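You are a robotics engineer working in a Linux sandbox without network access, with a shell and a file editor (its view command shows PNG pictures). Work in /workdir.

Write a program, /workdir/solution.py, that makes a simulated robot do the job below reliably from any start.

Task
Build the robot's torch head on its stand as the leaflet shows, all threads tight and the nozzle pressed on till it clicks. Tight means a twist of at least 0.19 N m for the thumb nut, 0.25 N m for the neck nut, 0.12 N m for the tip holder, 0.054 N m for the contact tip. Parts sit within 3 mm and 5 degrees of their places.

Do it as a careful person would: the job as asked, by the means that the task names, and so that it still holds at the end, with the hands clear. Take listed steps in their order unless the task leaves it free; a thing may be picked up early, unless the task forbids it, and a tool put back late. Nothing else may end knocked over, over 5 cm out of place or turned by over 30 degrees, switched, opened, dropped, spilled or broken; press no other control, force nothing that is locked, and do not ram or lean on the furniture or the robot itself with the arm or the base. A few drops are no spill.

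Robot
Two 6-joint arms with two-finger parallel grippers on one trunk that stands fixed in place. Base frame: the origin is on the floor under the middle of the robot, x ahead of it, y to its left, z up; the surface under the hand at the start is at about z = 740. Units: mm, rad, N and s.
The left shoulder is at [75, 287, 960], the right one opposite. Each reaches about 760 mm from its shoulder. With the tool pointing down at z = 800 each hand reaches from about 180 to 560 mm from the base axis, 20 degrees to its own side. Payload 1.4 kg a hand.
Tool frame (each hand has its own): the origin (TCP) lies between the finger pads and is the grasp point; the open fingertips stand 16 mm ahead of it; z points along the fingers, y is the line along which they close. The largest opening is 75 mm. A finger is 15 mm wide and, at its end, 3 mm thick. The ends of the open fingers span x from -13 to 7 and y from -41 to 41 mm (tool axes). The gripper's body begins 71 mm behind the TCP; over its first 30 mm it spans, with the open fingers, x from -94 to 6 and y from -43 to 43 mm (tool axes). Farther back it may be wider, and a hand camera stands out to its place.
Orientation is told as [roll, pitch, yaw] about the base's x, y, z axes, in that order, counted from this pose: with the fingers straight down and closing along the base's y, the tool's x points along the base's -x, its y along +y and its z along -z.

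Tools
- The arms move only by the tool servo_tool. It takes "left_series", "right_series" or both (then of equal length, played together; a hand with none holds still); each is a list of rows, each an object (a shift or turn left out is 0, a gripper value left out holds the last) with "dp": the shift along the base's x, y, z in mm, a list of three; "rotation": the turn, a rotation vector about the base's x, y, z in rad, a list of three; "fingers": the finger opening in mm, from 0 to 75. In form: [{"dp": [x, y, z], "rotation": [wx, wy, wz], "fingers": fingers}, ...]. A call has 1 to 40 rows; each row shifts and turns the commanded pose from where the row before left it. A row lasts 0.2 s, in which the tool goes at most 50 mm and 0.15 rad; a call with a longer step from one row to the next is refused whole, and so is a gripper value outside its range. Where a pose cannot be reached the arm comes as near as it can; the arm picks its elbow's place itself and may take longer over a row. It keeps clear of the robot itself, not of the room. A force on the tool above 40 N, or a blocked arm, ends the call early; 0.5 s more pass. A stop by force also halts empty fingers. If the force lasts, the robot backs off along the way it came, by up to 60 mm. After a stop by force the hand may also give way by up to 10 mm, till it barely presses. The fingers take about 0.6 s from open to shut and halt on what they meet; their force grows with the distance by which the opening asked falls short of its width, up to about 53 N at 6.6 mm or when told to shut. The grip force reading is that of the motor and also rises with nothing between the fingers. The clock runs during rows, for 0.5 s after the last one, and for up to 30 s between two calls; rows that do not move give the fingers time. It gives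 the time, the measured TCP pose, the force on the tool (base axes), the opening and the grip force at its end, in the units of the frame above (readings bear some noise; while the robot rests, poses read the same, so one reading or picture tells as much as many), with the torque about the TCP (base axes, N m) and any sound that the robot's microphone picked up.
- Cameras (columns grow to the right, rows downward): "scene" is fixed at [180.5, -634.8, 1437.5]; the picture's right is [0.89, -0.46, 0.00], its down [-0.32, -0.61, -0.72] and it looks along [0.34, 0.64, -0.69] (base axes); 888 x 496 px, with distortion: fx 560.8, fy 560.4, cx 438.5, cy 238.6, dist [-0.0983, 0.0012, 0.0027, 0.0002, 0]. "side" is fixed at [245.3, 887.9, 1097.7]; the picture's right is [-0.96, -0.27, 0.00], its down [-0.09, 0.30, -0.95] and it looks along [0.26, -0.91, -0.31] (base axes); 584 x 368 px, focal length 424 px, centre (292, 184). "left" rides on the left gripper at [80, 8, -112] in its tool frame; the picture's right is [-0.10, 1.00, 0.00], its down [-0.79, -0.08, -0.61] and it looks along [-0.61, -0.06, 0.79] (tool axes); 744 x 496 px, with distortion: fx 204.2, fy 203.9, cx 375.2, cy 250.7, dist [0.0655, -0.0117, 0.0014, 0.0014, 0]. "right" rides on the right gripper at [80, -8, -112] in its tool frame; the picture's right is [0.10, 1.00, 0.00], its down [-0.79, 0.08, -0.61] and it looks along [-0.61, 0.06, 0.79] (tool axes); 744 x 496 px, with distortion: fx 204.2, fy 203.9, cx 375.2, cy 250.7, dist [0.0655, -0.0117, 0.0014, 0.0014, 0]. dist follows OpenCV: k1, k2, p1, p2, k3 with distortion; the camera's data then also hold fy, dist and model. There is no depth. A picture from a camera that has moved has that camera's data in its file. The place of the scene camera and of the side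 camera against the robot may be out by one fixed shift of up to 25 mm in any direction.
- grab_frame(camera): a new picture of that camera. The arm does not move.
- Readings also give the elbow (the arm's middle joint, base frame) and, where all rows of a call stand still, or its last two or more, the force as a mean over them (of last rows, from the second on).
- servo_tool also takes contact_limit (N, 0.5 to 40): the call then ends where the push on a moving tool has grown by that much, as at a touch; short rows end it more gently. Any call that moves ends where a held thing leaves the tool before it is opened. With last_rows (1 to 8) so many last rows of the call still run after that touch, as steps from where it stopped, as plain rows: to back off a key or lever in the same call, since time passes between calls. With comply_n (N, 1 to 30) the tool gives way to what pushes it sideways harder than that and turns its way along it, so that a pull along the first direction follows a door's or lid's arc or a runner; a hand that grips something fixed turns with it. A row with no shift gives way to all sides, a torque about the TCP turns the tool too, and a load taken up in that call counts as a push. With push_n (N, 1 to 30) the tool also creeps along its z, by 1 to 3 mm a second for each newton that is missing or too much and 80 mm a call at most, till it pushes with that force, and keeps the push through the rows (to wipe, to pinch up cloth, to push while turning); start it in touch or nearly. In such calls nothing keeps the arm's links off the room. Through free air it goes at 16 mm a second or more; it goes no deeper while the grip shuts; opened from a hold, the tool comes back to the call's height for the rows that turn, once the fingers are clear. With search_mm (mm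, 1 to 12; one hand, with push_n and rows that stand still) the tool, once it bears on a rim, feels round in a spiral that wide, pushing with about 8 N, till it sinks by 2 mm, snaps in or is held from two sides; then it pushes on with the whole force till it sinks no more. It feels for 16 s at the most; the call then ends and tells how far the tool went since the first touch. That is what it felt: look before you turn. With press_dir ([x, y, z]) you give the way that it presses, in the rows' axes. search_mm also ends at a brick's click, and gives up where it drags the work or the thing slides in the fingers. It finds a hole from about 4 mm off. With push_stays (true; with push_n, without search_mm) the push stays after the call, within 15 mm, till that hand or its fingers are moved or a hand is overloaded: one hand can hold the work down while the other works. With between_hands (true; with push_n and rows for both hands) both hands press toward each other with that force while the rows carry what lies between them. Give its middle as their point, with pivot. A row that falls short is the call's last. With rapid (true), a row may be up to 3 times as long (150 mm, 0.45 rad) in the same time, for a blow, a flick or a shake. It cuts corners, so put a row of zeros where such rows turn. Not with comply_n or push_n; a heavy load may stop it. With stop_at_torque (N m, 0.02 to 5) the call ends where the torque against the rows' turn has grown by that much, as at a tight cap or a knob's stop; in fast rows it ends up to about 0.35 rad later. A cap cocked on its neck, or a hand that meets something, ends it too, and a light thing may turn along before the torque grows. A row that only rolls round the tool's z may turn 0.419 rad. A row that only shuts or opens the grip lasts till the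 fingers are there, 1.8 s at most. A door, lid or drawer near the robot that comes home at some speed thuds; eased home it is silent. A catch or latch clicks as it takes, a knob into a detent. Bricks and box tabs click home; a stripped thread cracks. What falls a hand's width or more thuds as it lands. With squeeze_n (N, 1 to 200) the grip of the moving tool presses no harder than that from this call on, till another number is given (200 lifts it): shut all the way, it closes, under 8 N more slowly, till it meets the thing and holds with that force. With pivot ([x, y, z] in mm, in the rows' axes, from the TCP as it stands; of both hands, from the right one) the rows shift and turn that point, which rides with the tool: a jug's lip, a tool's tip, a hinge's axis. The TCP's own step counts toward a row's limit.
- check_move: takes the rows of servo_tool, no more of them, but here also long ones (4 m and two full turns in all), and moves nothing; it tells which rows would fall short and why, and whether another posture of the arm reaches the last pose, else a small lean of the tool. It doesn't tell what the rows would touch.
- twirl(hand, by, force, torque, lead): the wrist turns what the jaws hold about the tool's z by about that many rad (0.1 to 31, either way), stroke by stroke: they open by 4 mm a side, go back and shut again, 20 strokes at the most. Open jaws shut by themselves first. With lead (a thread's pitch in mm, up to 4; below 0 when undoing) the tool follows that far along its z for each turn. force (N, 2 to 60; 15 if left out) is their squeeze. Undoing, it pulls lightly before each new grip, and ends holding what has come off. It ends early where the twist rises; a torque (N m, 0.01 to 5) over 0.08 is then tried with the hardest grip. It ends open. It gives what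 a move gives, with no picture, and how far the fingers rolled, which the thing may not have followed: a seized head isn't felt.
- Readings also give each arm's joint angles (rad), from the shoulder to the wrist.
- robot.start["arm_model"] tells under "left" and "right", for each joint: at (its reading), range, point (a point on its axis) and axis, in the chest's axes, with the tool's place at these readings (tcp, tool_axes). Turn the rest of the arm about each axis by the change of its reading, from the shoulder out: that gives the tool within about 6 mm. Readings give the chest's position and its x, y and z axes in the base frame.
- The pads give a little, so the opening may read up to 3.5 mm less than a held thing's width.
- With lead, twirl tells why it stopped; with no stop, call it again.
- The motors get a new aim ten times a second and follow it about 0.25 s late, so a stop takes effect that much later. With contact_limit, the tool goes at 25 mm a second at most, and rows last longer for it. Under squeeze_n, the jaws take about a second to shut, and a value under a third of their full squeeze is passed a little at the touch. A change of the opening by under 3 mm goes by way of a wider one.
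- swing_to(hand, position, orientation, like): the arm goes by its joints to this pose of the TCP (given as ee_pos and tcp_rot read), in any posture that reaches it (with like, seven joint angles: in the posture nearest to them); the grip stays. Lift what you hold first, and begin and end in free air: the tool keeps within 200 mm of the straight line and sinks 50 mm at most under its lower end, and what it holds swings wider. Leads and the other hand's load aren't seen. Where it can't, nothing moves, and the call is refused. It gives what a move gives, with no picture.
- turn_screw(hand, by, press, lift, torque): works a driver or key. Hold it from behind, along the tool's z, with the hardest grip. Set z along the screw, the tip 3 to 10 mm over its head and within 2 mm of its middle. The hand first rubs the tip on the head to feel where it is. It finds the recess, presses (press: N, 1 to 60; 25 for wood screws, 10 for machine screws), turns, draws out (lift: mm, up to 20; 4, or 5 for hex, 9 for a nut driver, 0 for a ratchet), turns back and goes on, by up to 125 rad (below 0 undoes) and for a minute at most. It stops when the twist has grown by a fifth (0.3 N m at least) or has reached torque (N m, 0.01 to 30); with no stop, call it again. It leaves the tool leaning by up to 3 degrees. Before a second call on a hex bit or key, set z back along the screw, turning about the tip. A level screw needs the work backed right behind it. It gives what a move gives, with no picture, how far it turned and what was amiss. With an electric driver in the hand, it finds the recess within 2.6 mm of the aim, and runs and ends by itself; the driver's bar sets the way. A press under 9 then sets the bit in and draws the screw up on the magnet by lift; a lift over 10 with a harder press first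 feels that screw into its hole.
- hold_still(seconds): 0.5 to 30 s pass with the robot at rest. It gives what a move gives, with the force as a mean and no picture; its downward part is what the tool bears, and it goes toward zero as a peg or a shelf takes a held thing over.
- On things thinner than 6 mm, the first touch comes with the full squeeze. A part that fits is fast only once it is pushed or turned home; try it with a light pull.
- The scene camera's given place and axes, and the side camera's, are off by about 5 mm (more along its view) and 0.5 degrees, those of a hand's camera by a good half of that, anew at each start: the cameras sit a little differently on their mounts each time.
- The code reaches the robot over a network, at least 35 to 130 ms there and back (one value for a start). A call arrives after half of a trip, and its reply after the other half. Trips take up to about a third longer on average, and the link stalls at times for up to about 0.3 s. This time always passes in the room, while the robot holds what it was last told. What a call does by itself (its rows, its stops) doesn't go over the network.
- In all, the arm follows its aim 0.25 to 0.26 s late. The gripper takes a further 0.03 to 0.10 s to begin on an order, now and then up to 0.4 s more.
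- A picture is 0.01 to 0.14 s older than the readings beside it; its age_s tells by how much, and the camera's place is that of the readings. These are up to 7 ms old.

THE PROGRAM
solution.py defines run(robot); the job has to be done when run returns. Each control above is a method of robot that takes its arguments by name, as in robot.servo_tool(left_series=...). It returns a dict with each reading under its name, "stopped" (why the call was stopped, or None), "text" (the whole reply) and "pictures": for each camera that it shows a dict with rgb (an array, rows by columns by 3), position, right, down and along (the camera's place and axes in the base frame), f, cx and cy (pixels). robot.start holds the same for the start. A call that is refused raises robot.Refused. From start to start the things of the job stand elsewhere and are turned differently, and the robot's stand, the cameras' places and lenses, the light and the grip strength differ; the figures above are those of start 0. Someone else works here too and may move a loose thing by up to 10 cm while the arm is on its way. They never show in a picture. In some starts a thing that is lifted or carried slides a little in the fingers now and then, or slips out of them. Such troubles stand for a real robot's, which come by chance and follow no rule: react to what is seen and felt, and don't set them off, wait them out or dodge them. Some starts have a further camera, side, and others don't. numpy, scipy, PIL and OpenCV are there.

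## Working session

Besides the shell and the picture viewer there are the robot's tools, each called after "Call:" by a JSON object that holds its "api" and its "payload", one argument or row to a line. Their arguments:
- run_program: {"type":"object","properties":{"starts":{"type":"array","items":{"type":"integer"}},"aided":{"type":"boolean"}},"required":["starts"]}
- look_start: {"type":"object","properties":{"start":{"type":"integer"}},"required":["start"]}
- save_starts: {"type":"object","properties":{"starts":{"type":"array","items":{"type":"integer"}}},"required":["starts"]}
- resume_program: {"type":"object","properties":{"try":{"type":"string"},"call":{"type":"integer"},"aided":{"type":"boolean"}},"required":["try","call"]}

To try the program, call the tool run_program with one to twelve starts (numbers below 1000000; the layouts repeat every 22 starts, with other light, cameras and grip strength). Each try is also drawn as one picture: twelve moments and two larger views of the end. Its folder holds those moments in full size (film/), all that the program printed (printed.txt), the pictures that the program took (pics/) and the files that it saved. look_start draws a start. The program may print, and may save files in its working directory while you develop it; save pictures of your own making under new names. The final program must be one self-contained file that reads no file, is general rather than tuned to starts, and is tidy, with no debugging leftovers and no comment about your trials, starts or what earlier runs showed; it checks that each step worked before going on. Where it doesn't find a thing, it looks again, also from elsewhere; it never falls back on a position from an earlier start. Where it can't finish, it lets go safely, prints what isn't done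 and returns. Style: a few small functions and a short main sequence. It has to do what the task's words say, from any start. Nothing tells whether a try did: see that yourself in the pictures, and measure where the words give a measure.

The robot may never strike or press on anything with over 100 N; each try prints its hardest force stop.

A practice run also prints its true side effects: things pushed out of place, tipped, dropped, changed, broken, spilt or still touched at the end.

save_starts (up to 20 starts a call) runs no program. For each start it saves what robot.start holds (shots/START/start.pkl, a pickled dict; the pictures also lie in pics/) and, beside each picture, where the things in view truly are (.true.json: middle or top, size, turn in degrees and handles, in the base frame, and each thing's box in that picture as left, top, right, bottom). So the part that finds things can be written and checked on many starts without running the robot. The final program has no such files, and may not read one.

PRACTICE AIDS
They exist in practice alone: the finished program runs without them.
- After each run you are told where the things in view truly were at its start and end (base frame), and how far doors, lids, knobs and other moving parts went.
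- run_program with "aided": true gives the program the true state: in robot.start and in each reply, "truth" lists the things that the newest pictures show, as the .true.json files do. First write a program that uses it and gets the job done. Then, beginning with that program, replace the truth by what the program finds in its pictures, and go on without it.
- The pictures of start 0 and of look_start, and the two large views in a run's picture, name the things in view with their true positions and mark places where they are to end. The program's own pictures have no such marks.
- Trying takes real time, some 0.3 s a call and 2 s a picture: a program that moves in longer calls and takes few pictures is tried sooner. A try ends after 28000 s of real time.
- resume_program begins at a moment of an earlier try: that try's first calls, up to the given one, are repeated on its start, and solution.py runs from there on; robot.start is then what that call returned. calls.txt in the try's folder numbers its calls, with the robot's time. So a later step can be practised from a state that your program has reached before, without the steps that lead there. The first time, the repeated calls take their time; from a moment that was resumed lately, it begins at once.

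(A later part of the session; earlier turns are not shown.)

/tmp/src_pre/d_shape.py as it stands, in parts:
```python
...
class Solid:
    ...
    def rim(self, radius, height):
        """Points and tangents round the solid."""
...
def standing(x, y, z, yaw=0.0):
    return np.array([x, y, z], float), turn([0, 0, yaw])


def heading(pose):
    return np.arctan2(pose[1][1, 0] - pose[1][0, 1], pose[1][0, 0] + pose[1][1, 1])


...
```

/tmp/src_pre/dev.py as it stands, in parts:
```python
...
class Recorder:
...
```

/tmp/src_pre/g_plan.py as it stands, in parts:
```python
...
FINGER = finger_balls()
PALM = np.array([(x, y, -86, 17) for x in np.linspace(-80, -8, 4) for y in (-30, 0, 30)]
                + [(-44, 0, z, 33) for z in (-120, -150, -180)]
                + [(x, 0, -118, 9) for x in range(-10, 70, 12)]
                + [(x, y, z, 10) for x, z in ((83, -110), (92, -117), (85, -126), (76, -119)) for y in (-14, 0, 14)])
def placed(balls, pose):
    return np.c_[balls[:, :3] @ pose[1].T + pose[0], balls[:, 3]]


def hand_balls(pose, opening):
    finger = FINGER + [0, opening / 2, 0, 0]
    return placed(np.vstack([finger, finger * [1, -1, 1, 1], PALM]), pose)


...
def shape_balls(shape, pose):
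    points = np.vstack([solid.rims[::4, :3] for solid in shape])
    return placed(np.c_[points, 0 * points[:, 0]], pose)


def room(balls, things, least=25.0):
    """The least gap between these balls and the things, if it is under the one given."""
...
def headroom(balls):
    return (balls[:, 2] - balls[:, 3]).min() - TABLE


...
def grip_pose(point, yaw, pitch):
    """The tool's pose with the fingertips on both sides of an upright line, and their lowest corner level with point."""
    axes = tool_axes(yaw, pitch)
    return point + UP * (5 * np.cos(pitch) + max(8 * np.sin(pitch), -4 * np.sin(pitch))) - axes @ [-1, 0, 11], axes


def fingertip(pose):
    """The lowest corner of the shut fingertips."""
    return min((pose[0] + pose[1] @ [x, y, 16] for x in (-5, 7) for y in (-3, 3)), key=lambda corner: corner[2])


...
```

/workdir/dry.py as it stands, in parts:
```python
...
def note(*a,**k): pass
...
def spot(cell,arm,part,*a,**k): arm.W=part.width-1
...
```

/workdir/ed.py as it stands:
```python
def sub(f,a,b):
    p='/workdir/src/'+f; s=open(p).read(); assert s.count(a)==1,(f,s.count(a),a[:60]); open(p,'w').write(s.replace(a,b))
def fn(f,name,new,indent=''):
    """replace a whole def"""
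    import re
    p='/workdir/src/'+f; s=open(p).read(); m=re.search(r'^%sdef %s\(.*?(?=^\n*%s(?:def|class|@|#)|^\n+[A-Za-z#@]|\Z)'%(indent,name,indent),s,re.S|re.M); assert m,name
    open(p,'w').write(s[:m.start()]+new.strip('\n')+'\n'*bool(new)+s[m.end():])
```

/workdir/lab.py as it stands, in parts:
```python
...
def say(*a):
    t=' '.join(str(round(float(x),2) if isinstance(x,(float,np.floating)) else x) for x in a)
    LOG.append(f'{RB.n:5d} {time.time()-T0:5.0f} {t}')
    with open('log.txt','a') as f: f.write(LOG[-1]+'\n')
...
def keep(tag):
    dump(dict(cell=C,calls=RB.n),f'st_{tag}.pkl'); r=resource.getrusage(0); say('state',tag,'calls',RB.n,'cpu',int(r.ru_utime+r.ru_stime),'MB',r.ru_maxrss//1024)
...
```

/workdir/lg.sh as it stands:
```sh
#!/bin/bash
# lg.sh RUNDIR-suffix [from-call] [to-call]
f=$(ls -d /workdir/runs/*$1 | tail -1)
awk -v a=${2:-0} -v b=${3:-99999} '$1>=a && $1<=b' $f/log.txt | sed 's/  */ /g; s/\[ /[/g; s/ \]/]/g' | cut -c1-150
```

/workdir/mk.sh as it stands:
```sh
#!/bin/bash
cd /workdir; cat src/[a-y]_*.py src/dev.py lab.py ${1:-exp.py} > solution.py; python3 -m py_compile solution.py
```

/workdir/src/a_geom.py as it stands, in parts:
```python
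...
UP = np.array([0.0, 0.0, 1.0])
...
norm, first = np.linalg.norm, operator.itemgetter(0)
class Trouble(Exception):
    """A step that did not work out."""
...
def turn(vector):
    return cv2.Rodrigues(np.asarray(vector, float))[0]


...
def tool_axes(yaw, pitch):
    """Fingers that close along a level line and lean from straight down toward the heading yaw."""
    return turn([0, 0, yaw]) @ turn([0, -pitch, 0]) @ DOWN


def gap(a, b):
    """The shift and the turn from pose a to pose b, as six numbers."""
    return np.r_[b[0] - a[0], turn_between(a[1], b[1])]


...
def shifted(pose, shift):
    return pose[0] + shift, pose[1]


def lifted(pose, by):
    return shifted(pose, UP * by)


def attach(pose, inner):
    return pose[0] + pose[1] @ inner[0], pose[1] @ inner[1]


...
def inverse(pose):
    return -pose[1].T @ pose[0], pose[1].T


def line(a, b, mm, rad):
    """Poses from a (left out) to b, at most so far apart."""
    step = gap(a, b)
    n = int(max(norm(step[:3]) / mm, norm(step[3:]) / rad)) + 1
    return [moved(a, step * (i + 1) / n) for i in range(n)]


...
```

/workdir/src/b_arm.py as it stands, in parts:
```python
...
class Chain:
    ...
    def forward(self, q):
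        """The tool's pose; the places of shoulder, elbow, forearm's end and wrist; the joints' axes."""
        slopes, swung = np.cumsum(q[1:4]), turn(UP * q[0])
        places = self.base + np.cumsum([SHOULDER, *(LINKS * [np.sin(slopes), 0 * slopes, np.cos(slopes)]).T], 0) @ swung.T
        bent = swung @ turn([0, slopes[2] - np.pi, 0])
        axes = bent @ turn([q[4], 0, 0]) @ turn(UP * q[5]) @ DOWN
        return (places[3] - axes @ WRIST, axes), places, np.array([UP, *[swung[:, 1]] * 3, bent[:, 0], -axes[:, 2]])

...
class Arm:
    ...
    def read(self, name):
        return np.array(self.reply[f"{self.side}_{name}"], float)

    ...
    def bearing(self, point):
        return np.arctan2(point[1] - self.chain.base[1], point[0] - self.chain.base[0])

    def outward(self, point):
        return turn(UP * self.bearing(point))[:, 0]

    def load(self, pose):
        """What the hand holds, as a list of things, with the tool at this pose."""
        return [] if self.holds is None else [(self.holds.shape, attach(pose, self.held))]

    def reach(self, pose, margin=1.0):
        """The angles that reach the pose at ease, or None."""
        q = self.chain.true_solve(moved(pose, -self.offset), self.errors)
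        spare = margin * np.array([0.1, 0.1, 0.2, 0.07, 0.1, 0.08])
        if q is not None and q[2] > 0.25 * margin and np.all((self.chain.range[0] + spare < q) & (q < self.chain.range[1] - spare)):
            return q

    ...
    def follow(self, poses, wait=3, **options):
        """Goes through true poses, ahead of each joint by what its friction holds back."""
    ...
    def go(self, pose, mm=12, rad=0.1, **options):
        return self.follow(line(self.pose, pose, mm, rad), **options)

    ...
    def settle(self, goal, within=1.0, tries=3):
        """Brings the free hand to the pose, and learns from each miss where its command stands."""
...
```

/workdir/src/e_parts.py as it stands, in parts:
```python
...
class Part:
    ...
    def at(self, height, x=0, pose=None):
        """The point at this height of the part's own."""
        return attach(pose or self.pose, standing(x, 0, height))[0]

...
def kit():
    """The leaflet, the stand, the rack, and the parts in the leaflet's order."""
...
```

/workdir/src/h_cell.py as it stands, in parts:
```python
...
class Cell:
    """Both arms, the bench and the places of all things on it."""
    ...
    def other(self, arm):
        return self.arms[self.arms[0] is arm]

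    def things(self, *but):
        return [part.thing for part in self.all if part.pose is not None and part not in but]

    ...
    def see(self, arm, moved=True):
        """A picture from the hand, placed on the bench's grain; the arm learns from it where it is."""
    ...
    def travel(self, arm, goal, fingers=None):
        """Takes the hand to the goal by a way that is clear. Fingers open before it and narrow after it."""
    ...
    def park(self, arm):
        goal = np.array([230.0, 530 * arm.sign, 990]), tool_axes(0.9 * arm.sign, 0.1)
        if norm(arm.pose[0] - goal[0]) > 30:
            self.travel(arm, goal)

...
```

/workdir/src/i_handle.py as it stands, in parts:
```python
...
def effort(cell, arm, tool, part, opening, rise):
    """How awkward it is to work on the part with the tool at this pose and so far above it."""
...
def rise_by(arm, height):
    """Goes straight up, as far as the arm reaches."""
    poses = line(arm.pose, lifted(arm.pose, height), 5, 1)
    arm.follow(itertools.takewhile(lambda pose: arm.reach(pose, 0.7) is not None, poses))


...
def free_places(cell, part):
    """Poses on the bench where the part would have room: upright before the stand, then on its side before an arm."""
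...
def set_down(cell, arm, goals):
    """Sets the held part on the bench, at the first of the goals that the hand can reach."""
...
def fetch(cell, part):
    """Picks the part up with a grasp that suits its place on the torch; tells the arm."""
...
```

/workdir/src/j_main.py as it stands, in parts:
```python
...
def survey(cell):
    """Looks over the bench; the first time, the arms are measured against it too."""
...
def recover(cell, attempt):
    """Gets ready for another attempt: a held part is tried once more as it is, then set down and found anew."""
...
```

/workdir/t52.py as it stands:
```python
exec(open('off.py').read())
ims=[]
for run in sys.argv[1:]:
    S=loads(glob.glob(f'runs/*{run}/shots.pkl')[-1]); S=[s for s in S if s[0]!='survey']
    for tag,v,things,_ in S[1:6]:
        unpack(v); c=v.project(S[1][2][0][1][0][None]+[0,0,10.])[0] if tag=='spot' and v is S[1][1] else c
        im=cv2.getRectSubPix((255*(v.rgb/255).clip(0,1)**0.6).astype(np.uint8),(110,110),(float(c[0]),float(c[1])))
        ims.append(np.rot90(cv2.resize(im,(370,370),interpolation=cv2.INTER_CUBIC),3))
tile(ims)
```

```bash
cd /workdir && for s in 9 31 75 104; do echo == $s; ./lg.sh 048_start$s | grep -v "confirm\|survey\|state" | cut -c1-110; done; python3 t52.py 048_start31 048_start9 048_start75
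```

```text
== 9
 39 136 TRIAL pinch r 735.14 pitch 1.15
 45 159 #18 spot 0.65 [0.34 0.62 0.] [0. 0. 0.] [(0.72,)]
 48 162 #19 spot 0.64 [-0.17 -0.1 0.] [0. 0. 0.] [(0.65,)]
 51 165 #20 spot 0.61 [0.32 0.19 0.] [0. 0. 0.] [(0.62,)]
 54 167 at [0.49 -0.52 1.09]
 55 168 opening 0.0
 55 168 pressing [0.18 0.76 1.2] [-7.5 -2.5 3.5]
 56 169 #21 pressed 0 [0. 0. 0.] [0. 0. 0.] [(0.0,)]
 57 171 dragged [-14.11 -4.58 -5.84] [7.3 1. -4.1] 0.0
 58 172 #22 drag 0 [0. 0. 0.] [0. 0. 0.] [(0.0,)]
 59 173 dragged [-26.32 -8.98 -5.84] [5.2 1.5 -4.1] 0.0
 60 174 #23 drag 0 [0. 0. 0.] [0. 0. 0.] [(0.0,)]
 67 180 #24 spot 0.29 [10.19 9.83 0.] [0. 0. 0.] [(0.67,)]
 67 180 EXC the thumb nut is not where it was
== 31
 39 134 TRIAL deep r 734.01 pitch 1.1
 45 156 #18 spot 0.68 [0.54 0.37 0.] [0. 0. 0.] [(0.74,)]
 48 160 #19 spot 0.62 [-0.06 0.31 0.] [0. 0. 0.] [(0.7,)]
 51 164 #20 spot 0.55 [-0.04 0.08 0.] [0. 0. 0.] [(0.67,)]
 52 165 pressing [4.27 0.93 -2.83] [-2.2 -1. 3.]
 53 166 #21 pressed 0 [0. 0. 0.] [0. 0. 0.] [(0.0,)]
 54 168 dragged [-7.35 -3.34 -0.5] [7.8 2.3 -1.9] 0.0
 55 170 #22 drag 0 [0. 0. 0.] [0. 0. 0.] [(0.0,)]
 56 171 dragged [-19.46 -6.86 -0.48] [6.9 2.5 -1.8] 0.0
 57 172 #23 drag 0 [0. 0. 0.] [0. 0. 0.] [(0.0,)]
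 59 175 #24 spot 0.66 [15.1 5.17 0.] [0. 0. 0.] [(0.63,)]
 59 175 RESULT r 730.03
 59 175 TRIAL deep r 730.03 pitch 1.1
 61 182 #25 spot 0.68 [0.02 -0.04 0.] [0. 0. 0.] [(0.74,)]
 64 185 #26 spot 0.62 [0.01 0.45 0.] [0. 0. 0.] [(0.68,)]
 67 188 #27 spot 0.57 [-0.27 0.02 0.] [0. 0. 0.] [(0.64,)]
 68 190 pressing [2.9 1.07 -2.65] [-7.9 -3.1 4.1]
 69 190 #28 pressed 0 [0. 0. 0.] [0. 0. 0.] [(0.0,)]
 70 192 dragged [-6.9 -2.82 -1.03] [7. 2.7 -1.3] 0.0
 71 193 #29 drag 0 [0. 0. 0.] [0. 0. 0.] [(0.0,)]
 72 195 dragged [-19.32 -7.52 -0.61] [5.1 1.5 -0.3] 0.0
 73 197 #30 drag 0 [0. 0. 0.] [0. 0. 0.] [(0.0,)]
 75 199 #31 spot 0.5 [14.08 8.65 0.] [0. 0. 0.] [(0.64,)]
 75 199 EXC the thumb nut is not where it was
== 75
 39 127 TRIAL push r 734.7 pitch 1.1
 45 148 #18 spot 0.71 [0.57 0.32 0.] [0. 0. 0.] [(0.81,)]
 48 151 #19 spot 0.65 [-0.02 0.29 0.] [0. 0. 0.] [(0.79,)]
 50 153 #20 spot 0.6 [-0.18 0.11 0.] [0. 0. 0.] [(0.74,)]
 51 154 pressing [1.1 -0.14 -0.18] [-7.8 -1.9 3.9]
 52 155 #21 pressed 0 [0. 0. 0.] [0. 0. 0.] [(0.0,)]
 53 157 dragged [-2.1 -1.26 -4.71] [-4.5 -1.4 7.1] 0.0
 54 158 #22 drag 0 [0. 0. 0.] [0. 0. 0.] [(0.0,)]
 56 161 #23 spot 0.58 [6.4 3.95 0.] [0. 0. 0.] [(0.65,)]
 56 161 RESULT r 740.27
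 56 161 TRIAL push r 740.27 pitch 1.1
 57 165 EXC the left arm did not get through: None
== 104
 40 140 TRIAL pinch r 725.63 pitch 1.15
 46 162 #18 spot 0.69 [-0.12 0.49 0.] [0. 0. 0.] [(0.74,)]
 49 165 #19 spot 0.69 [-0.24 0.38 0.] [0. 0. 0.] [(0.68,)]
 52 168 #20 spot 0.65 [0.62 -0.2 0.] [0. 0. 0.] [(0.7,)]
 55 170 at [0.19 -0.57 0.76]
 56 172 opening 12.7
 56 172 pressing [1.2 -0.97 1.83] [-2.8 0.4 1.7]
 57 173 #21 pressed 0 [0. 0. 0.] [0. 0. 0.] [(0.0,)]
 58 174 !! stopped in row 5 (left hand): the held thing left the tool; the commanded pose is now the 
 58 174 dragged [-2.33 0.58 6.13] [-4.5 0. 1.8] 0.0
 59 174 #22 drag 0 [0. 0. 0.] [0. 0. 0.] [(0.0,)]
 60 176 dragged [-26.88 3.78 -4.15] [5.6 -1. -3.4] 0.0
 61 177 #23 drag 0 [0. 0. 0.] [0. 0. 0.] [(0.0,)]
 68 186 #24 spot 0.3 [12.79 6.69 0.] [0. 0. 0.] [(0.74,)]
 68 186 EXC the thumb nut is not where it was
```

```bash
cd /workdir; cat > exp_drag.py <<'EOF'
def trial(cell,part,beyond,depth,length=36):
    arm=min(cell.arms,key=lambda a:norm(part.pose[0]-a.chain.base))
    pitch=0.9
    while True:
        point=np.r_[part.pose[0][:2],part.top]; out=arm.outward(point)
        pose=lambda pitch:(lambda axes:(point+beyond*out-fingertip((np.zeros(3),axes)),axes))(tool_axes(arm.bearing(point),pitch)@turn(UP*np.pi/2))
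        tool=pose(pitch)
        if arm.reach(tool,0.5) is not None: break
        pitch+=0.01
        if pitch>1.3: raise Trouble('too far')
    say('TRIAL',beyond,depth,'r',norm((point-arm.chain.base)[:2]),'pitch',pitch)
    end=attach(inverse(part.pose),pose(pitch-0.2)); tool=attach(inverse(part.pose),tool); way=-length*out
    cell.park(cell.other(arm))
    cell.travel(arm,shifted(attach(part.pose,tool),40*UP-25*out),fingers=0)
    for height in (20,6):
        spot(cell,arm,part,4,least=0.42)
        arm.settle(lifted(attach(part.pose,tool),height),tries=2)
    tool=attach(part.pose,tool); end=shifted(attach(part.pose,end),way-5*UP); down=shifted(tool,-depth*(UP+0.35*out))
    arm.go(down,mm=3)
    say('pressing',gap(tool,arm.pose)[:3],arm.read('wrist_force'))
    note('pressed',[cell.see(arm,False)],[part.thing])
    path=line(down,end,2,1); n=len(path)//3
    for p in (path[:n],path[n:]):
        arm.follow(p)
        say('dragged',fingertip(arm.pose)-fingertip(tool),arm.read('wrist_force'),arm.opening)
        note('drag',[cell.see(arm,False)],[part.thing])
    part.pose=shifted(part.pose,(fingertip(arm.pose)-fingertip(tool))*[1,1,0])
    rise_by(arm,25)
    spot(cell,arm,part,6,least=0.57)
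    say('RESULT r',norm((part.pose[0]-arm.chain.base)[:2]))
def run(robot):
    global RB,C
    RB=Recorder(robot); C=Cell(RB)
    try:
        survey(C); keep(0)
        far=lambda p: min(norm(p.pose[0][:2]-a.chain.base[:2]) for a in C.arms)
        part=max(C.parts[2:4],key=far)
        k=int(abs(robot.start['left_ee_pos'][0])*10+abs(robot.start['left_ee_pos'][1])*10)%3
        trial(C,part,*[(15,10),(18,10),(21,10)][k])
    except Exception as e: say('EXC',e)
EOF
./mk.sh exp_drag.py
```

```text
(no output)
```

Call:
{"api": "run_program", "payload": {
  "starts": [9,31,75,104]
}}

```text
start 9: the program ran to its end; ended at 186 s after 58 calls; force stops 0; side effects: none; picture: runs/049_start9/film.png
truly, at the start (base frame, mm): insulating plate middle [396.0, 327.0, 745.0], turned -78.0 degrees; torch body middle [425.0, 550.0, 766.0], turned -118.0 degrees; rubber boot middle [618.0, 135.0, 755.0], turned 172.0 degrees; torch neck middle [570.0, -5.0, 808.0], turned -90.0 degrees; wire liner middle [570.0, -65.0, 768.0], turned -90.0 degrees; insulator sleeve middle [404.0, 1.0, 747.0], turned -108.0 degrees; gas diffuser middle [488.0, -261.0, 746.0], turned 110.0 degrees; thumb nut middle [550.0, 330.0, 749.0], turned 47.0 degrees; thumb nut middle [752.0, 565.0, 749.0], turned -175.0 degrees; neck nut middle [483.0, 294.0, 749.0], turned -139.0 degrees; tip holder middle [521.0, -12.0, 758.0], turned 161.0 degrees; contact tip middle [570.0, -120.0, 791.0], turned -90.0 degrees; gas nozzle middle [378.0, -182.0, 777.0], turned 0.0 degrees
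truly, at the end (base frame, mm): insulating plate middle [396.0, 327.0, 745.0], turned -78.0 degrees; torch body middle [425.0, 550.0, 766.0], turned -118.0 degrees; rubber boot middle [618.0, 135.0, 755.0], turned 172.0 degrees; torch neck middle [570.0, -5.0, 808.0], turned -90.0 degrees; wire liner middle [570.0, -65.0, 768.0], turned -90.0 degrees; insulator sleeve middle [404.0, 1.0, 747.0], turned -108.0 degrees; gas diffuser middle [488.0, -261.0, 746.0], turned 110.0 degrees; thumb nut middle [550.0, 330.0, 749.0], turned 47.0 degrees; thumb nut middle [750.0, 564.0, 749.0], turned -174.0 degrees; neck nut middle [483.0, 294.0, 749.0], turned -139.0 degrees; tip holder middle [521.0, -12.0, 758.0], turned 161.0 degrees; contact tip middle [570.0, -120.0, 791.0], turned -90.0 degrees; gas nozzle middle [378.0, -182.0, 777.0], turned 0.0 degrees; leaflet middle [790.0, 157.0, 873.0], turned -94.0 degrees

start 31: the program ran to its end; ended at 175 s after 48 calls; force stops 0; side effects: none; picture: runs/049_start31/film.png
truly, at the start (base frame, mm): insulating plate middle [396.0, 327.0, 745.0], turned -78.0 degrees; torch body middle [425.0, 550.0, 766.0], turned -118.0 degrees; rubber boot middle [618.0, 135.0, 755.0], turned 172.0 degrees; torch neck middle [570.0, -5.0, 808.0], turned -90.0 degrees; wire liner middle [570.0, -65.0, 768.0], turned -90.0 degrees; insulator sleeve middle [404.0, 1.0, 747.0], turned -108.0 degrees; gas diffuser middle [488.0, -261.0, 746.0], turned 110.0 degrees; thumb nut middle [550.0, 330.0, 749.0], turned 47.0 degrees; thumb nut middle [752.0, 565.0, 749.0], turned -175.0 degrees; neck nut middle [483.0, 294.0, 749.0], turned -139.0 degrees; tip holder middle [521.0, -12.0, 758.0], turned 161.0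 degrees; contact tip middle [570.0, -120.0, 791.0], turned -90.0 degrees; gas nozzle middle [378.0, -182.0, 777.0], turned 0.0 degrees
truly, at the end (base frame, mm): insulating plate middle [396.0, 327.0, 745.0], turned -78.0 degrees; torch body middle [425.0, 550.0, 766.0], turned -118.0 degrees; rubber boot middle [618.0, 135.0, 755.0], turned 172.0 degrees; torch neck middle [570.0, -5.0, 808.0], turned -90.0 degrees; insulator sleeve middle [404.0, 1.0, 747.0], turned -108.0 degrees; gas diffuser middle [488.0, -261.0, 746.0], turned 110.0 degrees; thumb nut middle [550.0, 330.0, 749.0], turned 47.0 degrees; thumb nut middle [752.0, 565.0, 749.0], turned -175.0 degrees; neck nut middle [483.0, 294.0, 749.0], turned -139.0 degrees; tip holder middle [521.0, -12.0, 758.0], turned 161.0 degrees; contact tip middle [570.0, -120.0, 791.0], turned -90.0 degrees; gas nozzle middle [378.0, -182.0, 777.0], turned 0.0 degrees; leaflet middle [790.0, 157.0, 873.0], turned -94.0 degrees

start 75: the program ran to its end; ended at 183 s after 57 calls; force stops 0; side effects: none; picture: runs/049_start75/film.png
truly, at the start (base frame, mm): insulating plate middle [396.0, 327.0, 745.0], turned -78.0 degrees; torch body middle [425.0, 550.0, 766.0], turned -118.0 degrees; rubber boot middle [618.0, 135.0, 755.0], turned 172.0 degrees; torch neck middle [570.0, -5.0, 808.0], turned -90.0 degrees; wire liner middle [570.0, -65.0, 768.0], turned -90.0 degrees; insulator sleeve middle [404.0, 1.0, 747.0], turned -108.0 degrees; gas diffuser middle [488.0, -261.0, 746.0], turned 110.0 degrees; thumb nut middle [550.0, 330.0, 749.0], turned 47.0 degrees; thumb nut middle [752.0, 565.0, 749.0], turned -175.0 degrees; neck nut middle [483.0, 294.0, 749.0], turned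 -139.0 degrees; tip holder middle [521.0, -12.0, 758.0], turned 161.0 degrees; contact tip middle [570.0, -120.0, 791.0], turned -90.0 degrees; gas nozzle middle [378.0, -182.0, 777.0], turned 0.0 degrees
truly, at the end (base frame, mm): insulating plate middle [396.0, 327.0, 745.0], turned -78.0 degrees; torch body middle [425.0, 550.0, 766.0], turned -118.0 degrees; rubber boot middle [618.0, 135.0, 755.0], turned 172.0 degrees; torch neck middle [570.0, -5.0, 808.0], turned -90.0 degrees; insulator sleeve middle [404.0, 1.0, 747.0], turned -108.0 degrees; gas diffuser middle [488.0, -261.0, 746.0], turned 110.0 degrees; thumb nut middle [550.0, 330.0, 749.0], turned 47.0 degrees; thumb nut middle [735.0, 554.0, 749.0], turned -175.0 degrees; neck nut middle [483.0, 294.0, 749.0], turned -139.0 degrees; tip holder middle [521.0, -12.0, 758.0], turned 161.0 degrees; contact tip middle [570.0, -120.0, 791.0], turned -90.0 degrees; gas nozzle middle [378.0, -182.0, 777.0], turned 0.0 degrees; leaflet middle [790.0, 157.0, 873.0], turned -94.0 degrees

start 104: the program ran to its end; ended at 176 s after 46 calls; force stops 0; side effects: none; picture: runs/049_start104/film.png
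truly, at the start (base frame, mm): insulating plate middle [429.0, 226.0, 745.0], turned -87.0 degrees; torch body middle [618.0, 66.0, 766.0], turned 141.0 degrees; rubber boot middle [510.0, 433.0, 755.0], turned -27.0 degrees; torch neck middle [570.0, -205.0, 808.0], turned -90.0 degrees; wire liner middle [570.0, -265.0, 768.0], turned -90.0 degrees; insulator sleeve middle [395.0, -155.0, 747.0], turned 56.0 degrees; gas diffuser middle [571.0, -63.0, 746.0], turned 98.0 degrees; thumb nut middle [753.0, 214.0, 749.0], turned -18.0 degrees; thumb nut middle [624.0, 351.0, 749.0], turned 79.0 degrees; neck nut middle [393.0, 42.0, 749.0], turned -117.0 degrees; tip holder middle [408.0, -234.0, 758.0], turned 163.0 degrees; contact tip middle [570.0, -320.0, 791.0], turned -90.0 degrees; gas nozzle middle [317.0, -77.0, 777.0], turned 124.0 degrees
truly, at the end (base frame, mm): insulating plate middle [429.0, 226.0, 745.0], turned -87.0 degrees; torch body middle [618.0, 66.0, 766.0], turned 141.0 degrees; rubber boot middle [510.0, 433.0, 755.0], turned -27.0 degrees; torch neck middle [570.0, -205.0, 808.0], turned -90.0 degrees; wire liner middle [570.0, -265.0, 768.0], turned -90.0 degrees; insulator sleeve middle [395.0, -155.0, 747.0], turned 56.0 degrees; gas diffuser middle [571.0, -63.0, 746.0], turned 98.0 degrees; thumb nut middle [753.0, 214.0, 749.0], turned -18.0 degrees; thumb nut middle [624.0, 351.0, 749.0], turned 79.0 degrees; neck nut middle [393.0, 42.0, 749.0], turned -117.0 degrees; tip holder middle [408.0, -234.0, 758.0], turned 163.0 degrees; contact tip middle [570.0, -320.0, 791.0], turned -90.0 degrees; gas nozzle middle [317.0, -77.0, 777.0], turned 124.0 degrees; leaflet middle [807.0, -115.0, 873.0], turned -93.0 degrees
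```

```bash
cd /workdir && for s in 9 31 75 104; do echo == $s; ./lg.sh 049_start$s | grep -v "confirm\|survey\|state\|#" | cut -c1-110; done; python3 t52.py 049_start31 049_start9 049_start104
```

```text
== 9
 39 133 TRIAL 18 10 r 735.36 pitch 1.11
 51 163 pressing [0.24 0.03 -3.12] [-2.4 -1.1 2.3]
 53 165 dragged [-8.36 -2.53 0.05] [7.1 2.2 -0.4] 0.0
 55 169 dragged [-28.09 -9.53 1.46] [3.5 1. -0.3] 0.0
 58 173 EXC the thumb nut is not where it was
== 31
 39 137 TRIAL 15 10 r 734.29 pitch 1.07
 48 160 EXC the left arm does not reach [748. 566. 774.]
== 75
 39 139 TRIAL 21 10 r 734.7 pitch 1.15
 50 165 pressing [-0.69 -1.38 -4.17] [-2.2 -1.6 0.9]
 52 168 dragged [-7.44 -6.04 -2.03] [8.3 1.8 -1.9] 0.0
 54 172 dragged [-26.7 -20.68 0.13] [-2.2 -0.8 1.4] 0.0
 57 175 RESULT r 715.65
== 104
 40 140 TRIAL 18 10 r 725.88 pitch 1.01
 46 162 EXC the left arm does not reach [784. 191. 789.]
```

```bash
cd /workdir; python3 - <<'EOF'
exec(open('ed.py').read())
fn('i_handle.py','drag','''
def touching(arm, point, pitch, roll):
    """The tool's pose with the shut fingertips at the point."""
    axes = tool_axes(arm.bearing(point), pitch) @ turn(UP * roll)
    return point - fingertip((np.zeros(3), axes)), axes


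def plan_drag(cell, part):
    """The arm, and the tool's first and last pose against the part, to draw the plate by one end or another part by its far rim."""
    spots = [(-45, 7), (45, 7)] if part is cell.parts[0] else [(0, part.radius + over) for over in (9, 5, 0)]
    leans = [*itertools.product(np.arange(0.45, 1, 0.15), [0]), *itertools.product(np.arange(1, 1.26, 0.03), (1.57, -1.57))]
    options = []
    for arm, (end, beyond), (pitch, roll) in itertools.product(cell.arms, spots, leans):
        middle = np.r_[part.at(part.height / 2, end)[:2], part.top]
        out = arm.outward(middle)
        tools = [touching(arm, middle + (beyond - by) * out, pitch - 0.0025 * by * abs(roll), roll) for by in (0, 2, 30, 65)]
        cost = sum(effort(cell, arm, tool, part, 0, 6) for tool in tools[1:]) + 25 * pitch - 1.5 * beyond
        cost += 40 / max(room(shape_balls(part.shape, shifted(part.pose, -40 * out)), cell.things(part)), 1)
        options.append((cost + norm(middle - arm.chain.base) / 15, arm, tools[0], tools[-1], (pitch, beyond)))
    cost, arm, *tools, info = min(options, key=first)
    say("drag", arm.side, cost, *info)
    if cost == np.inf:
        raise Trouble(f"the {part.name} is out of reach")
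    return arm, *(attach(inverse(part.pose), tool) for tool in tools)


def drag(cell, part):
    """Bears on the part with the shut fingertips and draws it toward the arm."""
    arm, start, end = plan_drag(cell, part)
    out, depth = arm.outward(part.pose[0]), 6 if part is cell.parts[0] else 15
    cell.park(cell.other(arm))
    cell.travel(arm, shifted(attach(part.pose, start), 45 * UP - 30 * out), fingers=0)
    for height in (20, 6):
        spot(cell, arm, part, 4, least=0.42)
        above = line(lifted(attach(part.pose, start), height), arm.pose, 1, 1)
        arm.settle(next(pose for pose in above if arm.reach(pose, 0.2) is not None), tries=2)
    start, end = shifted(attach(part.pose, start), -depth * (UP + 0.35 * out)), lifted(attach(part.pose, end), -min(depth, 10))
    arm.go(start, mm=3)
    say("pressing", fingertip(arm.pose) - part.at(part.height), arm.read("wrist_force"))
    arm.follow(line(start, end, 2.5, 1))
    say("dragged", fingertip(arm.pose) - part.at(part.height), arm.read("wrist_force"))
    rise_by(arm, 35)
''')
EOF
cat > exp_drag.py <<'EOF'
def run(robot):
    global RB,C
    RB=Recorder(robot); C=Cell(RB)
    try:
        survey(C); keep(0)
        far=lambda p: min(norm(p.pose[0][:2]-a.chain.base[:2]) for a in C.arms)
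        part=max(C.parts[2:4],key=far)
        if far(part)<705: part=C.parts[0]
        Cell.next_part=property(lambda c:part)
        say('PART',part.name,part.pose[0],heading(part.pose),far(part))
        for k in range(2):
            try: arm=fetch(C,part); set_down(C,arm,free_places(C,part)); break
            except Trouble as e: say('TROUBLE',e); recover(C,0)
    except Exception: print(traceback.format_exc()[-700:]); say(traceback.format_exc())
EOF
./mk.sh exp_drag.py; cat > t53.py <<'EOF'
exec(open('off.py').read())
def say(*a): print('  ',*[round(float(x),2) if isinstance(x,(float,np.floating)) else x for x in a])
for run,st,k in(('049_start9',0,3),('049_start104',0,3),('046_start102',1,0),('046_start105',1,0)):
    C=load(f'runs/{run}/st_{st}.pkl')['cell']
    for old,new in zip(C.all,kit()): new.pose=old.pose; new.done=old.done; old.__dict__.update(new.__dict__)
    far=lambda p: min(norm(p.pose[0][:2]-a.chain.base[:2]) for a in C.arms)
    part=max(C.parts[2:4],key=far) if k else C.parts[0]
    if not k: part.pose=standing(660,-150,740,1.5)
    for d in (0,-12,6,12):
        p=part.pose; part.pose=shifted(p,d*C.arms[0].outward(p[0])); print(run,round(far(part)),end='')
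        try: plan_drag(C,part)
        except Trouble: pass
        part.pose=p
EOF
python3 t53.py
```

```text
049_start9 735   drag left 58.61 1.21 20.8
049_start9 723   drag left 53.37 1.06 20.8
049_start9 741   drag left 66.42 1.24 16.8
049_start9 747   drag left inf 0.45 20.8
049_start104 726   drag left 53.76 1.06 20.8
049_start104 714   drag left 50.72 1.0 20.8
049_start104 732   drag left 55.9 1.12 20.8
049_start104 738   drag left 59.07 1.21 20.8
046_start102 619   drag left inf 0.45 7
046_start102 611   drag left inf 0.45 7
046_start102 622   drag left inf 0.45 7
046_start102 626   drag left inf 0.45 7
046_start105 618   drag right 55.91 0.6 7
046_start105 611   drag right 101.35 1.0 7
046_start105 622   drag right 52.69 0.6 7
046_start105 626   drag right 51.68 0.6 7
```

```bash
cd /workdir && sed -i 's/for by in (0, 2, 30, 65)/for by in (0, 3, 30, 65)/; s/-depth \* (UP + 0.35 \* out))/-depth * (UP + 0.45 * out))/' src/i_handle.py && ./mk.sh exp_drag.py && python3 t53.py | head -4
```

```text
049_start9 735   drag left 57.93 1.18 20.8
049_start9 723   drag left 53.26 1.06 20.8
049_start9 741   drag left 66.05 1.24 16.8
049_start9 747   drag left 74.33 1.24 11.8
```

Call:
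{"api": "run_program", "payload": {
  "starts": [9,31,104,20]
}}

```text
start 9: the program ran to its end; ended at 398 s after 126 calls; force stops 0; side effects: none; picture: runs/050_start9/film.png
truly, at the start (base frame, mm): insulating plate middle [396.0, 327.0, 745.0], turned -78.0 degrees; torch body middle [425.0, 550.0, 766.0], turned -118.0 degrees; rubber boot middle [618.0, 135.0, 755.0], turned 172.0 degrees; torch neck middle [570.0, -5.0, 808.0], turned -90.0 degrees; wire liner middle [570.0, -65.0, 768.0], turned -90.0 degrees; insulator sleeve middle [404.0, 1.0, 747.0], turned -108.0 degrees; gas diffuser middle [488.0, -261.0, 746.0], turned 110.0 degrees; thumb nut middle [550.0, 330.0, 749.0], turned 47.0 degrees; thumb nut middle [752.0, 565.0, 749.0], turned -175.0 degrees; neck nut middle [483.0, 294.0, 749.0], turned -139.0 degrees; tip holder middle [521.0, -12.0, 758.0], turned 161.0 degrees; contact tip middle [570.0, -120.0, 791.0], turned -90.0 degrees; gas nozzle middle [378.0, -182.0, 777.0], turned 0.0 degrees
truly, at the end (base frame, mm): insulating plate middle [396.0, 327.0, 745.0], turned -78.0 degrees; torch body middle [425.0, 550.0, 766.0], turned -118.0 degrees; rubber boot middle [618.0, 135.0, 755.0], turned 172.0 degrees; torch neck middle [570.0, -5.0, 808.0], turned -90.0 degrees; wire liner middle [570.0, -65.0, 768.0], turned -90.0 degrees; insulator sleeve middle [404.0, 1.0, 747.0], turned -108.0 degrees; gas diffuser middle [488.0, -261.0, 746.0], turned 110.0 degrees; thumb nut middle [550.0, 330.0, 749.0], turned 47.0 degrees; thumb nut middle [393.0, 59.0, 749.0], turned 118.0 degrees; neck nut middle [483.0, 294.0, 749.0], turned -139.0 degrees; tip holder middle [521.0, -12.0, 758.0], turned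 161.0 degrees; contact tip middle [570.0, -120.0, 791.0], turned -90.0 degrees; gas nozzle middle [378.0, -182.0, 777.0], turned 0.0 degrees; leaflet middle [790.0, 157.0, 873.0], turned -94.0 degrees

start 31: the program ran to its end; ended at 396 s after 122 calls; force stops 0; side effects: none; picture: runs/050_start31/film.png
truly, at the start (base frame, mm): insulating plate middle [396.0, 327.0, 745.0], turned -78.0 degrees; torch body middle [425.0, 550.0, 766.0], turned -118.0 degrees; rubber boot middle [618.0, 135.0, 755.0], turned 172.0 degrees; torch neck middle [570.0, -5.0, 808.0], turned -90.0 degrees; wire liner middle [570.0, -65.0, 768.0], turned -90.0 degrees; insulator sleeve middle [404.0, 1.0, 747.0], turned -108.0 degrees; gas diffuser middle [488.0, -261.0, 746.0], turned 110.0 degrees; thumb nut middle [550.0, 330.0, 749.0], turned 47.0 degrees; thumb nut middle [752.0, 565.0, 749.0], turned -175.0 degrees; neck nut middle [483.0, 294.0, 749.0], turned -139.0 degrees; tip holder middle [521.0, -12.0, 758.0], turned 161.0 degrees; contact tip middle [570.0, -120.0, 791.0], turned -90.0 degrees; gas nozzle middle [378.0, -182.0, 777.0], turned 0.0 degrees
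truly, at the end (base frame, mm): insulating plate middle [396.0, 327.0, 745.0], turned -78.0 degrees; torch body middle [425.0, 550.0, 766.0], turned -118.0 degrees; rubber boot middle [618.0, 135.0, 755.0], turned 172.0 degrees; torch neck middle [570.0, -5.0, 808.0], turned -90.0 degrees; insulator sleeve middle [404.0, 1.0, 747.0], turned -108.0 degrees; gas diffuser middle [488.0, -261.0, 746.0], turned 110.0 degrees; thumb nut middle [550.0, 330.0, 749.0], turned 47.0 degrees; thumb nut middle [396.0, 59.0, 749.0], turned 117.0 degrees; neck nut middle [483.0, 294.0, 749.0], turned -139.0 degrees; tip holder middle [521.0, -12.0, 758.0], turned 161.0 degrees; contact tip middle [570.0, -120.0, 791.0], turned -90.0 degrees; gas nozzle middle [378.0, -182.0, 777.0], turned 0.0 degrees; leaflet middle [790.0, 157.0, 873.0], turned -94.0 degrees

start 104: the program ran to its end; ended at 651 s after 196 calls; force stops 0; side effects: none; picture: runs/050_start104/film.png
truly, at the start (base frame, mm): insulating plate middle [429.0, 226.0, 745.0], turned -87.0 degrees; torch body middle [618.0, 66.0, 766.0], turned 141.0 degrees; rubber boot middle [510.0, 433.0, 755.0], turned -27.0 degrees; torch neck middle [570.0, -205.0, 808.0], turned -90.0 degrees; wire liner middle [570.0, -265.0, 768.0], turned -90.0 degrees; insulator sleeve middle [395.0, -155.0, 747.0], turned 56.0 degrees; gas diffuser middle [571.0, -63.0, 746.0], turned 98.0 degrees; thumb nut middle [753.0, 214.0, 749.0], turned -18.0 degrees; thumb nut middle [624.0, 351.0, 749.0], turned 79.0 degrees; neck nut middle [393.0, 42.0, 749.0], turned -117.0 degrees; tip holder middle [408.0, -234.0, 758.0], turned 163.0 degrees; contact tip middle [570.0, -320.0, 791.0], turned -90.0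 degrees; gas nozzle middle [317.0, -77.0, 777.0], turned 124.0 degrees
truly, at the end (base frame, mm): insulating plate middle [429.0, 226.0, 745.0], turned -87.0 degrees; torch body middle [618.0, 66.0, 766.0], turned 141.0 degrees; rubber boot middle [510.0, 433.0, 755.0], turned -27.0 degrees; torch neck middle [570.0, -205.0, 808.0], turned -90.0 degrees; wire liner middle [570.0, -265.0, 768.0], turned -90.0 degrees; insulator sleeve middle [395.0, -155.0, 747.0], turned 56.0 degrees; gas diffuser middle [571.0, -63.0, 746.0], turned 98.0 degrees; thumb nut middle [368.0, -14.0, 749.0], turned -110.0 degrees; thumb nut middle [624.0, 351.0, 749.0], turned 79.0 degrees; neck nut middle [393.0, 42.0, 749.0], turned -117.0 degrees; tip holder middle [408.0, -234.0, 758.0], turned 163.0 degrees; contact tip middle [570.0, -320.0, 791.0], turned -90.0 degrees; gas nozzle middle [317.0, -76.0, 777.0], turned 124.0 degrees; leaflet middle [807.0, -115.0, 873.0], turned -93.0 degrees

start 20: the program ran to its end; ended at 383 s after 122 calls; force stops 0; side effects: none; picture: runs/050_start20/film.png
truly, at the start (base frame, mm): insulating plate middle [618.0, 204.0, 745.0], turned -91.0 degrees; torch body middle [445.0, 325.0, 766.0], turned -137.0 degrees; rubber boot middle [532.0, 514.0, 755.0], turned 26.0 degrees; torch neck middle [570.0, -5.0, 808.0], turned -90.0 degrees; wire liner middle [570.0, -65.0, 768.0], turned -90.0 degrees; insulator sleeve middle [558.0, 91.0, 747.0], turned 24.0 degrees; gas diffuser middle [419.0, -16.0, 746.0], turned -157.0 degrees; thumb nut middle [713.0, 337.0, 749.0], turned -136.0 degrees; thumb nut middle [467.0, 593.0, 749.0], turned -29.0 degrees; neck nut middle [451.0, -141.0, 749.0], turned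 -133.0 degrees; tip holder middle [396.0, 144.0, 758.0], turned -7.0 degrees; contact tip middle [570.0, -120.0, 791.0], turned -90.0 degrees; gas nozzle middle [383.0, -75.0, 777.0], turned -39.0 degrees
truly, at the end (base frame, mm): insulating plate middle [323.0, 61.0, 745.0], turned 0.0 degrees; torch body middle [445.0, 325.0, 766.0], turned -137.0 degrees; rubber boot middle [532.0, 514.0, 755.0], turned 26.0 degrees; torch neck middle [570.0, -5.0, 808.0], turned -90.0 degrees; wire liner middle [570.0, -65.0, 768.0], turned -90.0 degrees; insulator sleeve middle [558.0, 91.0, 747.0], turned 24.0 degrees; gas diffuser middle [419.0, -16.0, 746.0], turned -157.0 degrees; thumb nut middle [713.0, 337.0, 749.0], turned -136.0 degrees; thumb nut middle [467.0, 593.0, 749.0], turned -29.0 degrees; neck nut middle [451.0, -141.0, 749.0], turned -133.0 degrees; tip holder middle [396.0, 144.0, 758.0], turned -7.0 degrees; contact tip middle [570.0, -120.0, 791.0], turned -90.0 degrees; gas nozzle middle [383.0, -75.0, 777.0], turned -39.0 degrees; leaflet middle [770.0, 37.0, 873.0], turned -92.0 degrees
```

```bash
cd /workdir && for s in 9 31 104 20; do echo == $s; ./lg.sh 050_start$s 42 | grep -v "confirm [^t]\|confirm t[^h]\|survey\|state\|#\|sink" | cut -c1-110; done
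```

```text
== 9
 51 200 pressing [23.38 -5.25 -1.95] [3.2 2. 2.]
 52 204 dragged [-29.76 -23.48 1.98] [6.5 1.4 -0.6]
 95 310 confirm thumb nut [542.68 328.32 740.] 0.0 0.0 0.62
 95 335 confirm thumb nut [704.53 547.83 740.] 0.0 0.0 0.64
 95 335 plan 3.16
 95 335 take thumb nut left 0.37 0.92 0.92
 108 360 at grasp [-1.5 0.06 -0.57]
 109 361 opening 22.0 52.6
== 31
 51 199 pressing [22.73 -5.31 -3.58] [3.3 1.3 1.8]
 52 203 dragged [-29.45 -23.38 0.51] [3.5 2.4 -0.3]
 95 305 confirm thumb nut [542.38 327.77 740.] 0.0 0.0 0.63
 95 331 confirm thumb nut [705.04 547.18 740.] 0.0 0.0 0.64
 95 331 plan 3.18
 95 331 take thumb nut left 0.37 0.92 0.92
 104 352 at grasp [-1.2 -0.64 0.55]
 105 352 opening 22.1 52.9
== 104
 52 202 pressing [16.49 -14.65 -3.91] [-8.2 1.3 3.2]
 53 206 dragged [-44.75 -4.56 -8.93] [7.7 -1.4 -3.2]
 92 299 confirm thumb nut [651.88 328.95 740.] 0.0 0.0 0.67
 92 314 confirm thumb nut [773.56 188.52 746.61] -1.56 1.08 0.67
 92 314 plan inf
 92 424 nearer inf None
 92 425 drag left 50.78 1.0 20.8
 102 457 pressing [20.4 -19.06 2.41] [-0.3 0.1 3.4]
 103 461 dragged [-29.87 -0.68 5.25] [0.2 -0.3 0.2]
 142 544 confirm thumb nut [651.92 328.92 740.] 0.0 0.0 0.68
 142 560 confirm thumb nut [737.74 199.74 751.8] -1.81 1.57 0.66
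 142 560 plan inf
 142 658 nearer 3.95 [320. 90. 740.]
 142 658 take thumb nut left -0.24 0.84 -0.73
 154 687 at grasp [0.52 -0.22 -0.21]
 155 688 opening 22.3 54.1
 159 705 !! ['the left forearm leant on something, up to 5 N']
 161 708 !! ['the left forearm leant on something, up to 16 N']
 162 709 !! ['the left forearm leant on something, up to 24 N']
 163 710 !! ['the left forearm leant on something, up to 24 N']
 164 711 !! ['the left forearm leant on something, up to 26 N']
 165 712 !! ['the left forearm leant on something, up to 26 N']
 166 713 !! ['the left forearm leant on something, up to 26 N']
 167 714 !! ['the left forearm leant on something, up to 10 N']
 168 715 !! ['the left forearm leant on something, up to 10 N']
 168 717 plan 1.29
 168 717 take thumb nut right 0.93 0.55 0.55
 179 738 at grasp [0.56 0.8 -0.29]
 180 739 opening 22.2 54.0
== 20
 52 182 pressing [7.26 44.71 -0.37] [1.4 0.9 9.9]
 53 187 dragged [-43.51 50.3 -2.45] [5.7 -0.2 1.]
 94 282 confirm thumb nut [712.52 330.66 740.] 0.0 0.0 0.65
 94 282 confirm thumb nut [469.3 588.52 740.] 0.0 0.0 0.64
 94 292 plan 3.33
 94 292 take insulating plate left -1.25 0.55 0.55
 105 315 at grasp [-0.25 -0.34 -0.04]
 106 316 opening 45.9 56.7
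```

```bash
cd /workdir && ./lg.sh 050_start104 155 169 | grep -v "confirm" | cut -c1-130; cat > t54.py <<'EOF'
exec(open('off.py').read())
C=load('runs/050_start104/st_0.pkl')['cell']; a=C.arms[0]
for yaw in (-1.2,-0.68,0,0.3):
  for p in (-0.73,-0.5,-0.3,0):
    t=grip_pose(np.r_[320,90,746.],yaw,p); q=a.reach(t,0)
    if q is None: continue
    pl=a.chain.forward(q)[1]; fore=pl[1]+np.linspace(0,1,30)[:,None]*(pl[2]-pl[1])
    cam=placed(PALM[-12:],t)
    print(yaw,p,q,'cam-forearm axis',round((cdist(cam[:,:3],fore)-cam[:,3:]).min()),'wrist z',pl[2:,2].round(),'palm head',round(headroom(placed(PALM,t))),'finger',round(headroom(hand_balls(t,22)[[i for i in range(len(FINGER)) if FINGER[i,2]<-20]])))
print(a.chain.range)
EOF
python3 t54.py; grep -l "leant" runs/04[3-6]*/log.txt; grep -h "leant" runs/04[3-6]*/log.txt | cut -c1-100 | head
```

```text
 155 688 opening 22.3 54.1
 156 689 #58 spot 0.71 [0.59 0.15 0.] [0. -0. -1.6] [(0.71,)]
 159 705 !! ['the left forearm leant on something, up to 5 N']
 161 708 !! ['the left forearm leant on something, up to 16 N']
 162 709 !! ['the left forearm leant on something, up to 24 N']
 162 709 sink 1.1 e [5.2 -6. 8.5] [-2.4 -1.8 0.] cmd [-9.2 9. -5.3] F [2.4 -1.1 9.6] 22.3
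 163 710 !! ['the left forearm leant on something, up to 24 N']
 163 710 sink 1.7 e [5.2 -6.4 5.] [-2.5 -1.8 -0.] cmd [-9.1 9.3 -5.9] F [1.2 1.6 9.6] 22.3
 164 711 !! ['the left forearm leant on something, up to 26 N']
 164 711 sink 0.0 e [7.8 -11.6 1.3] [-3.7 -2.6 -0.] cmd [-11.4 13.7 -3.8] F [2.4 -1.2 10.5] 22.3
 165 712 !! ['the left forearm leant on something, up to 26 N']
 165 712 sink 0.0 e [9.7 -14.5 -1.9] [-4.4 -3.2 -0.] cmd [-13.1 16.1 -1.3] F [1.3 0.3 10.6] 22.3
 166 713 !! ['the left forearm leant on something, up to 26 N']
 167 714 !! ['the left forearm leant on something, up to 10 N']
 168 715 !! ['the left forearm leant on something, up to 10 N']
 168 717 plan 1.29
 168 717 take thumb nut right 0.93 0.55 0.55
-1.2 -0.5 [-0.78  1.11  0.99  1.62  0.17 -0.33] cam-forearm axis 102 wrist z [949. 887.] palm head 43 finger 23
-1.2 -0.3 [-0.75  0.91  1.28  1.33  0.1  -0.38] cam-forearm axis 132 wrist z [976. 907.] palm head 64 finger 32
-1.2 0 [-0.7   0.66  1.66  0.93 -0.02 -0.45] cam-forearm axis 150 wrist z [998. 925.] palm head 91 finger 44
-0.68 -0.5 [-0.64  1.18  0.86  1.71 -0.01  0.01] cam-forearm axis 94 wrist z [948. 887.] palm head 43 finger 23
-0.68 -0.3 [-0.64  0.95  1.2   1.39 -0.01  0.01] cam-forearm axis 130 wrist z [975. 907.] palm head 64 finger 32
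-0.68 0 [-0.64  0.67  1.63  0.94 -0.02  0.01] cam-forearm axis 154 wrist z [998. 925.] palm head 91 finger 44
0 -0.5 [-0.46  1.08  1.06  1.56 -0.25  0.46] cam-forearm axis 120 wrist z [949. 886.] palm head 43 finger 23
0 -0.3 [-0.5   0.89  1.33  1.29 -0.17  0.53] cam-forearm axis 144 wrist z [976. 907.] palm head 64 finger 32
0 0 [-0.57  0.65  1.67  0.92 -0.01  0.62] cam-forearm axis 161 wrist z [998. 924.] palm head 91 finger 44
0.3 -0.73 [-0.35  1.21  0.96  1.69 -0.45  0.56] cam-forearm axis 105 wrist z [912. 856.] palm head 15 finger 2
0.3 -0.5 [-0.39  0.99  1.24  1.41 -0.34  0.68] cam-forearm axis 134 wrist z [951. 886.] palm head 43 finger 23
0.3 -0.3 [-0.44  0.82  1.45  1.19 -0.22  0.77] cam-forearm axis 152 wrist z [977. 906.] palm head 64 finger 32
0.3 0 [-0.54  0.63  1.72  0.9  -0.01  0.89] cam-forearm axis 163 wrist z [998. 924.] palm head 91 finger 44
[[-3.02 -1.54 -0.21 -1.3  -1.54 -2.06]
 [ 2.58  2.06  2.81  1.78  1.54  2.06]]
```

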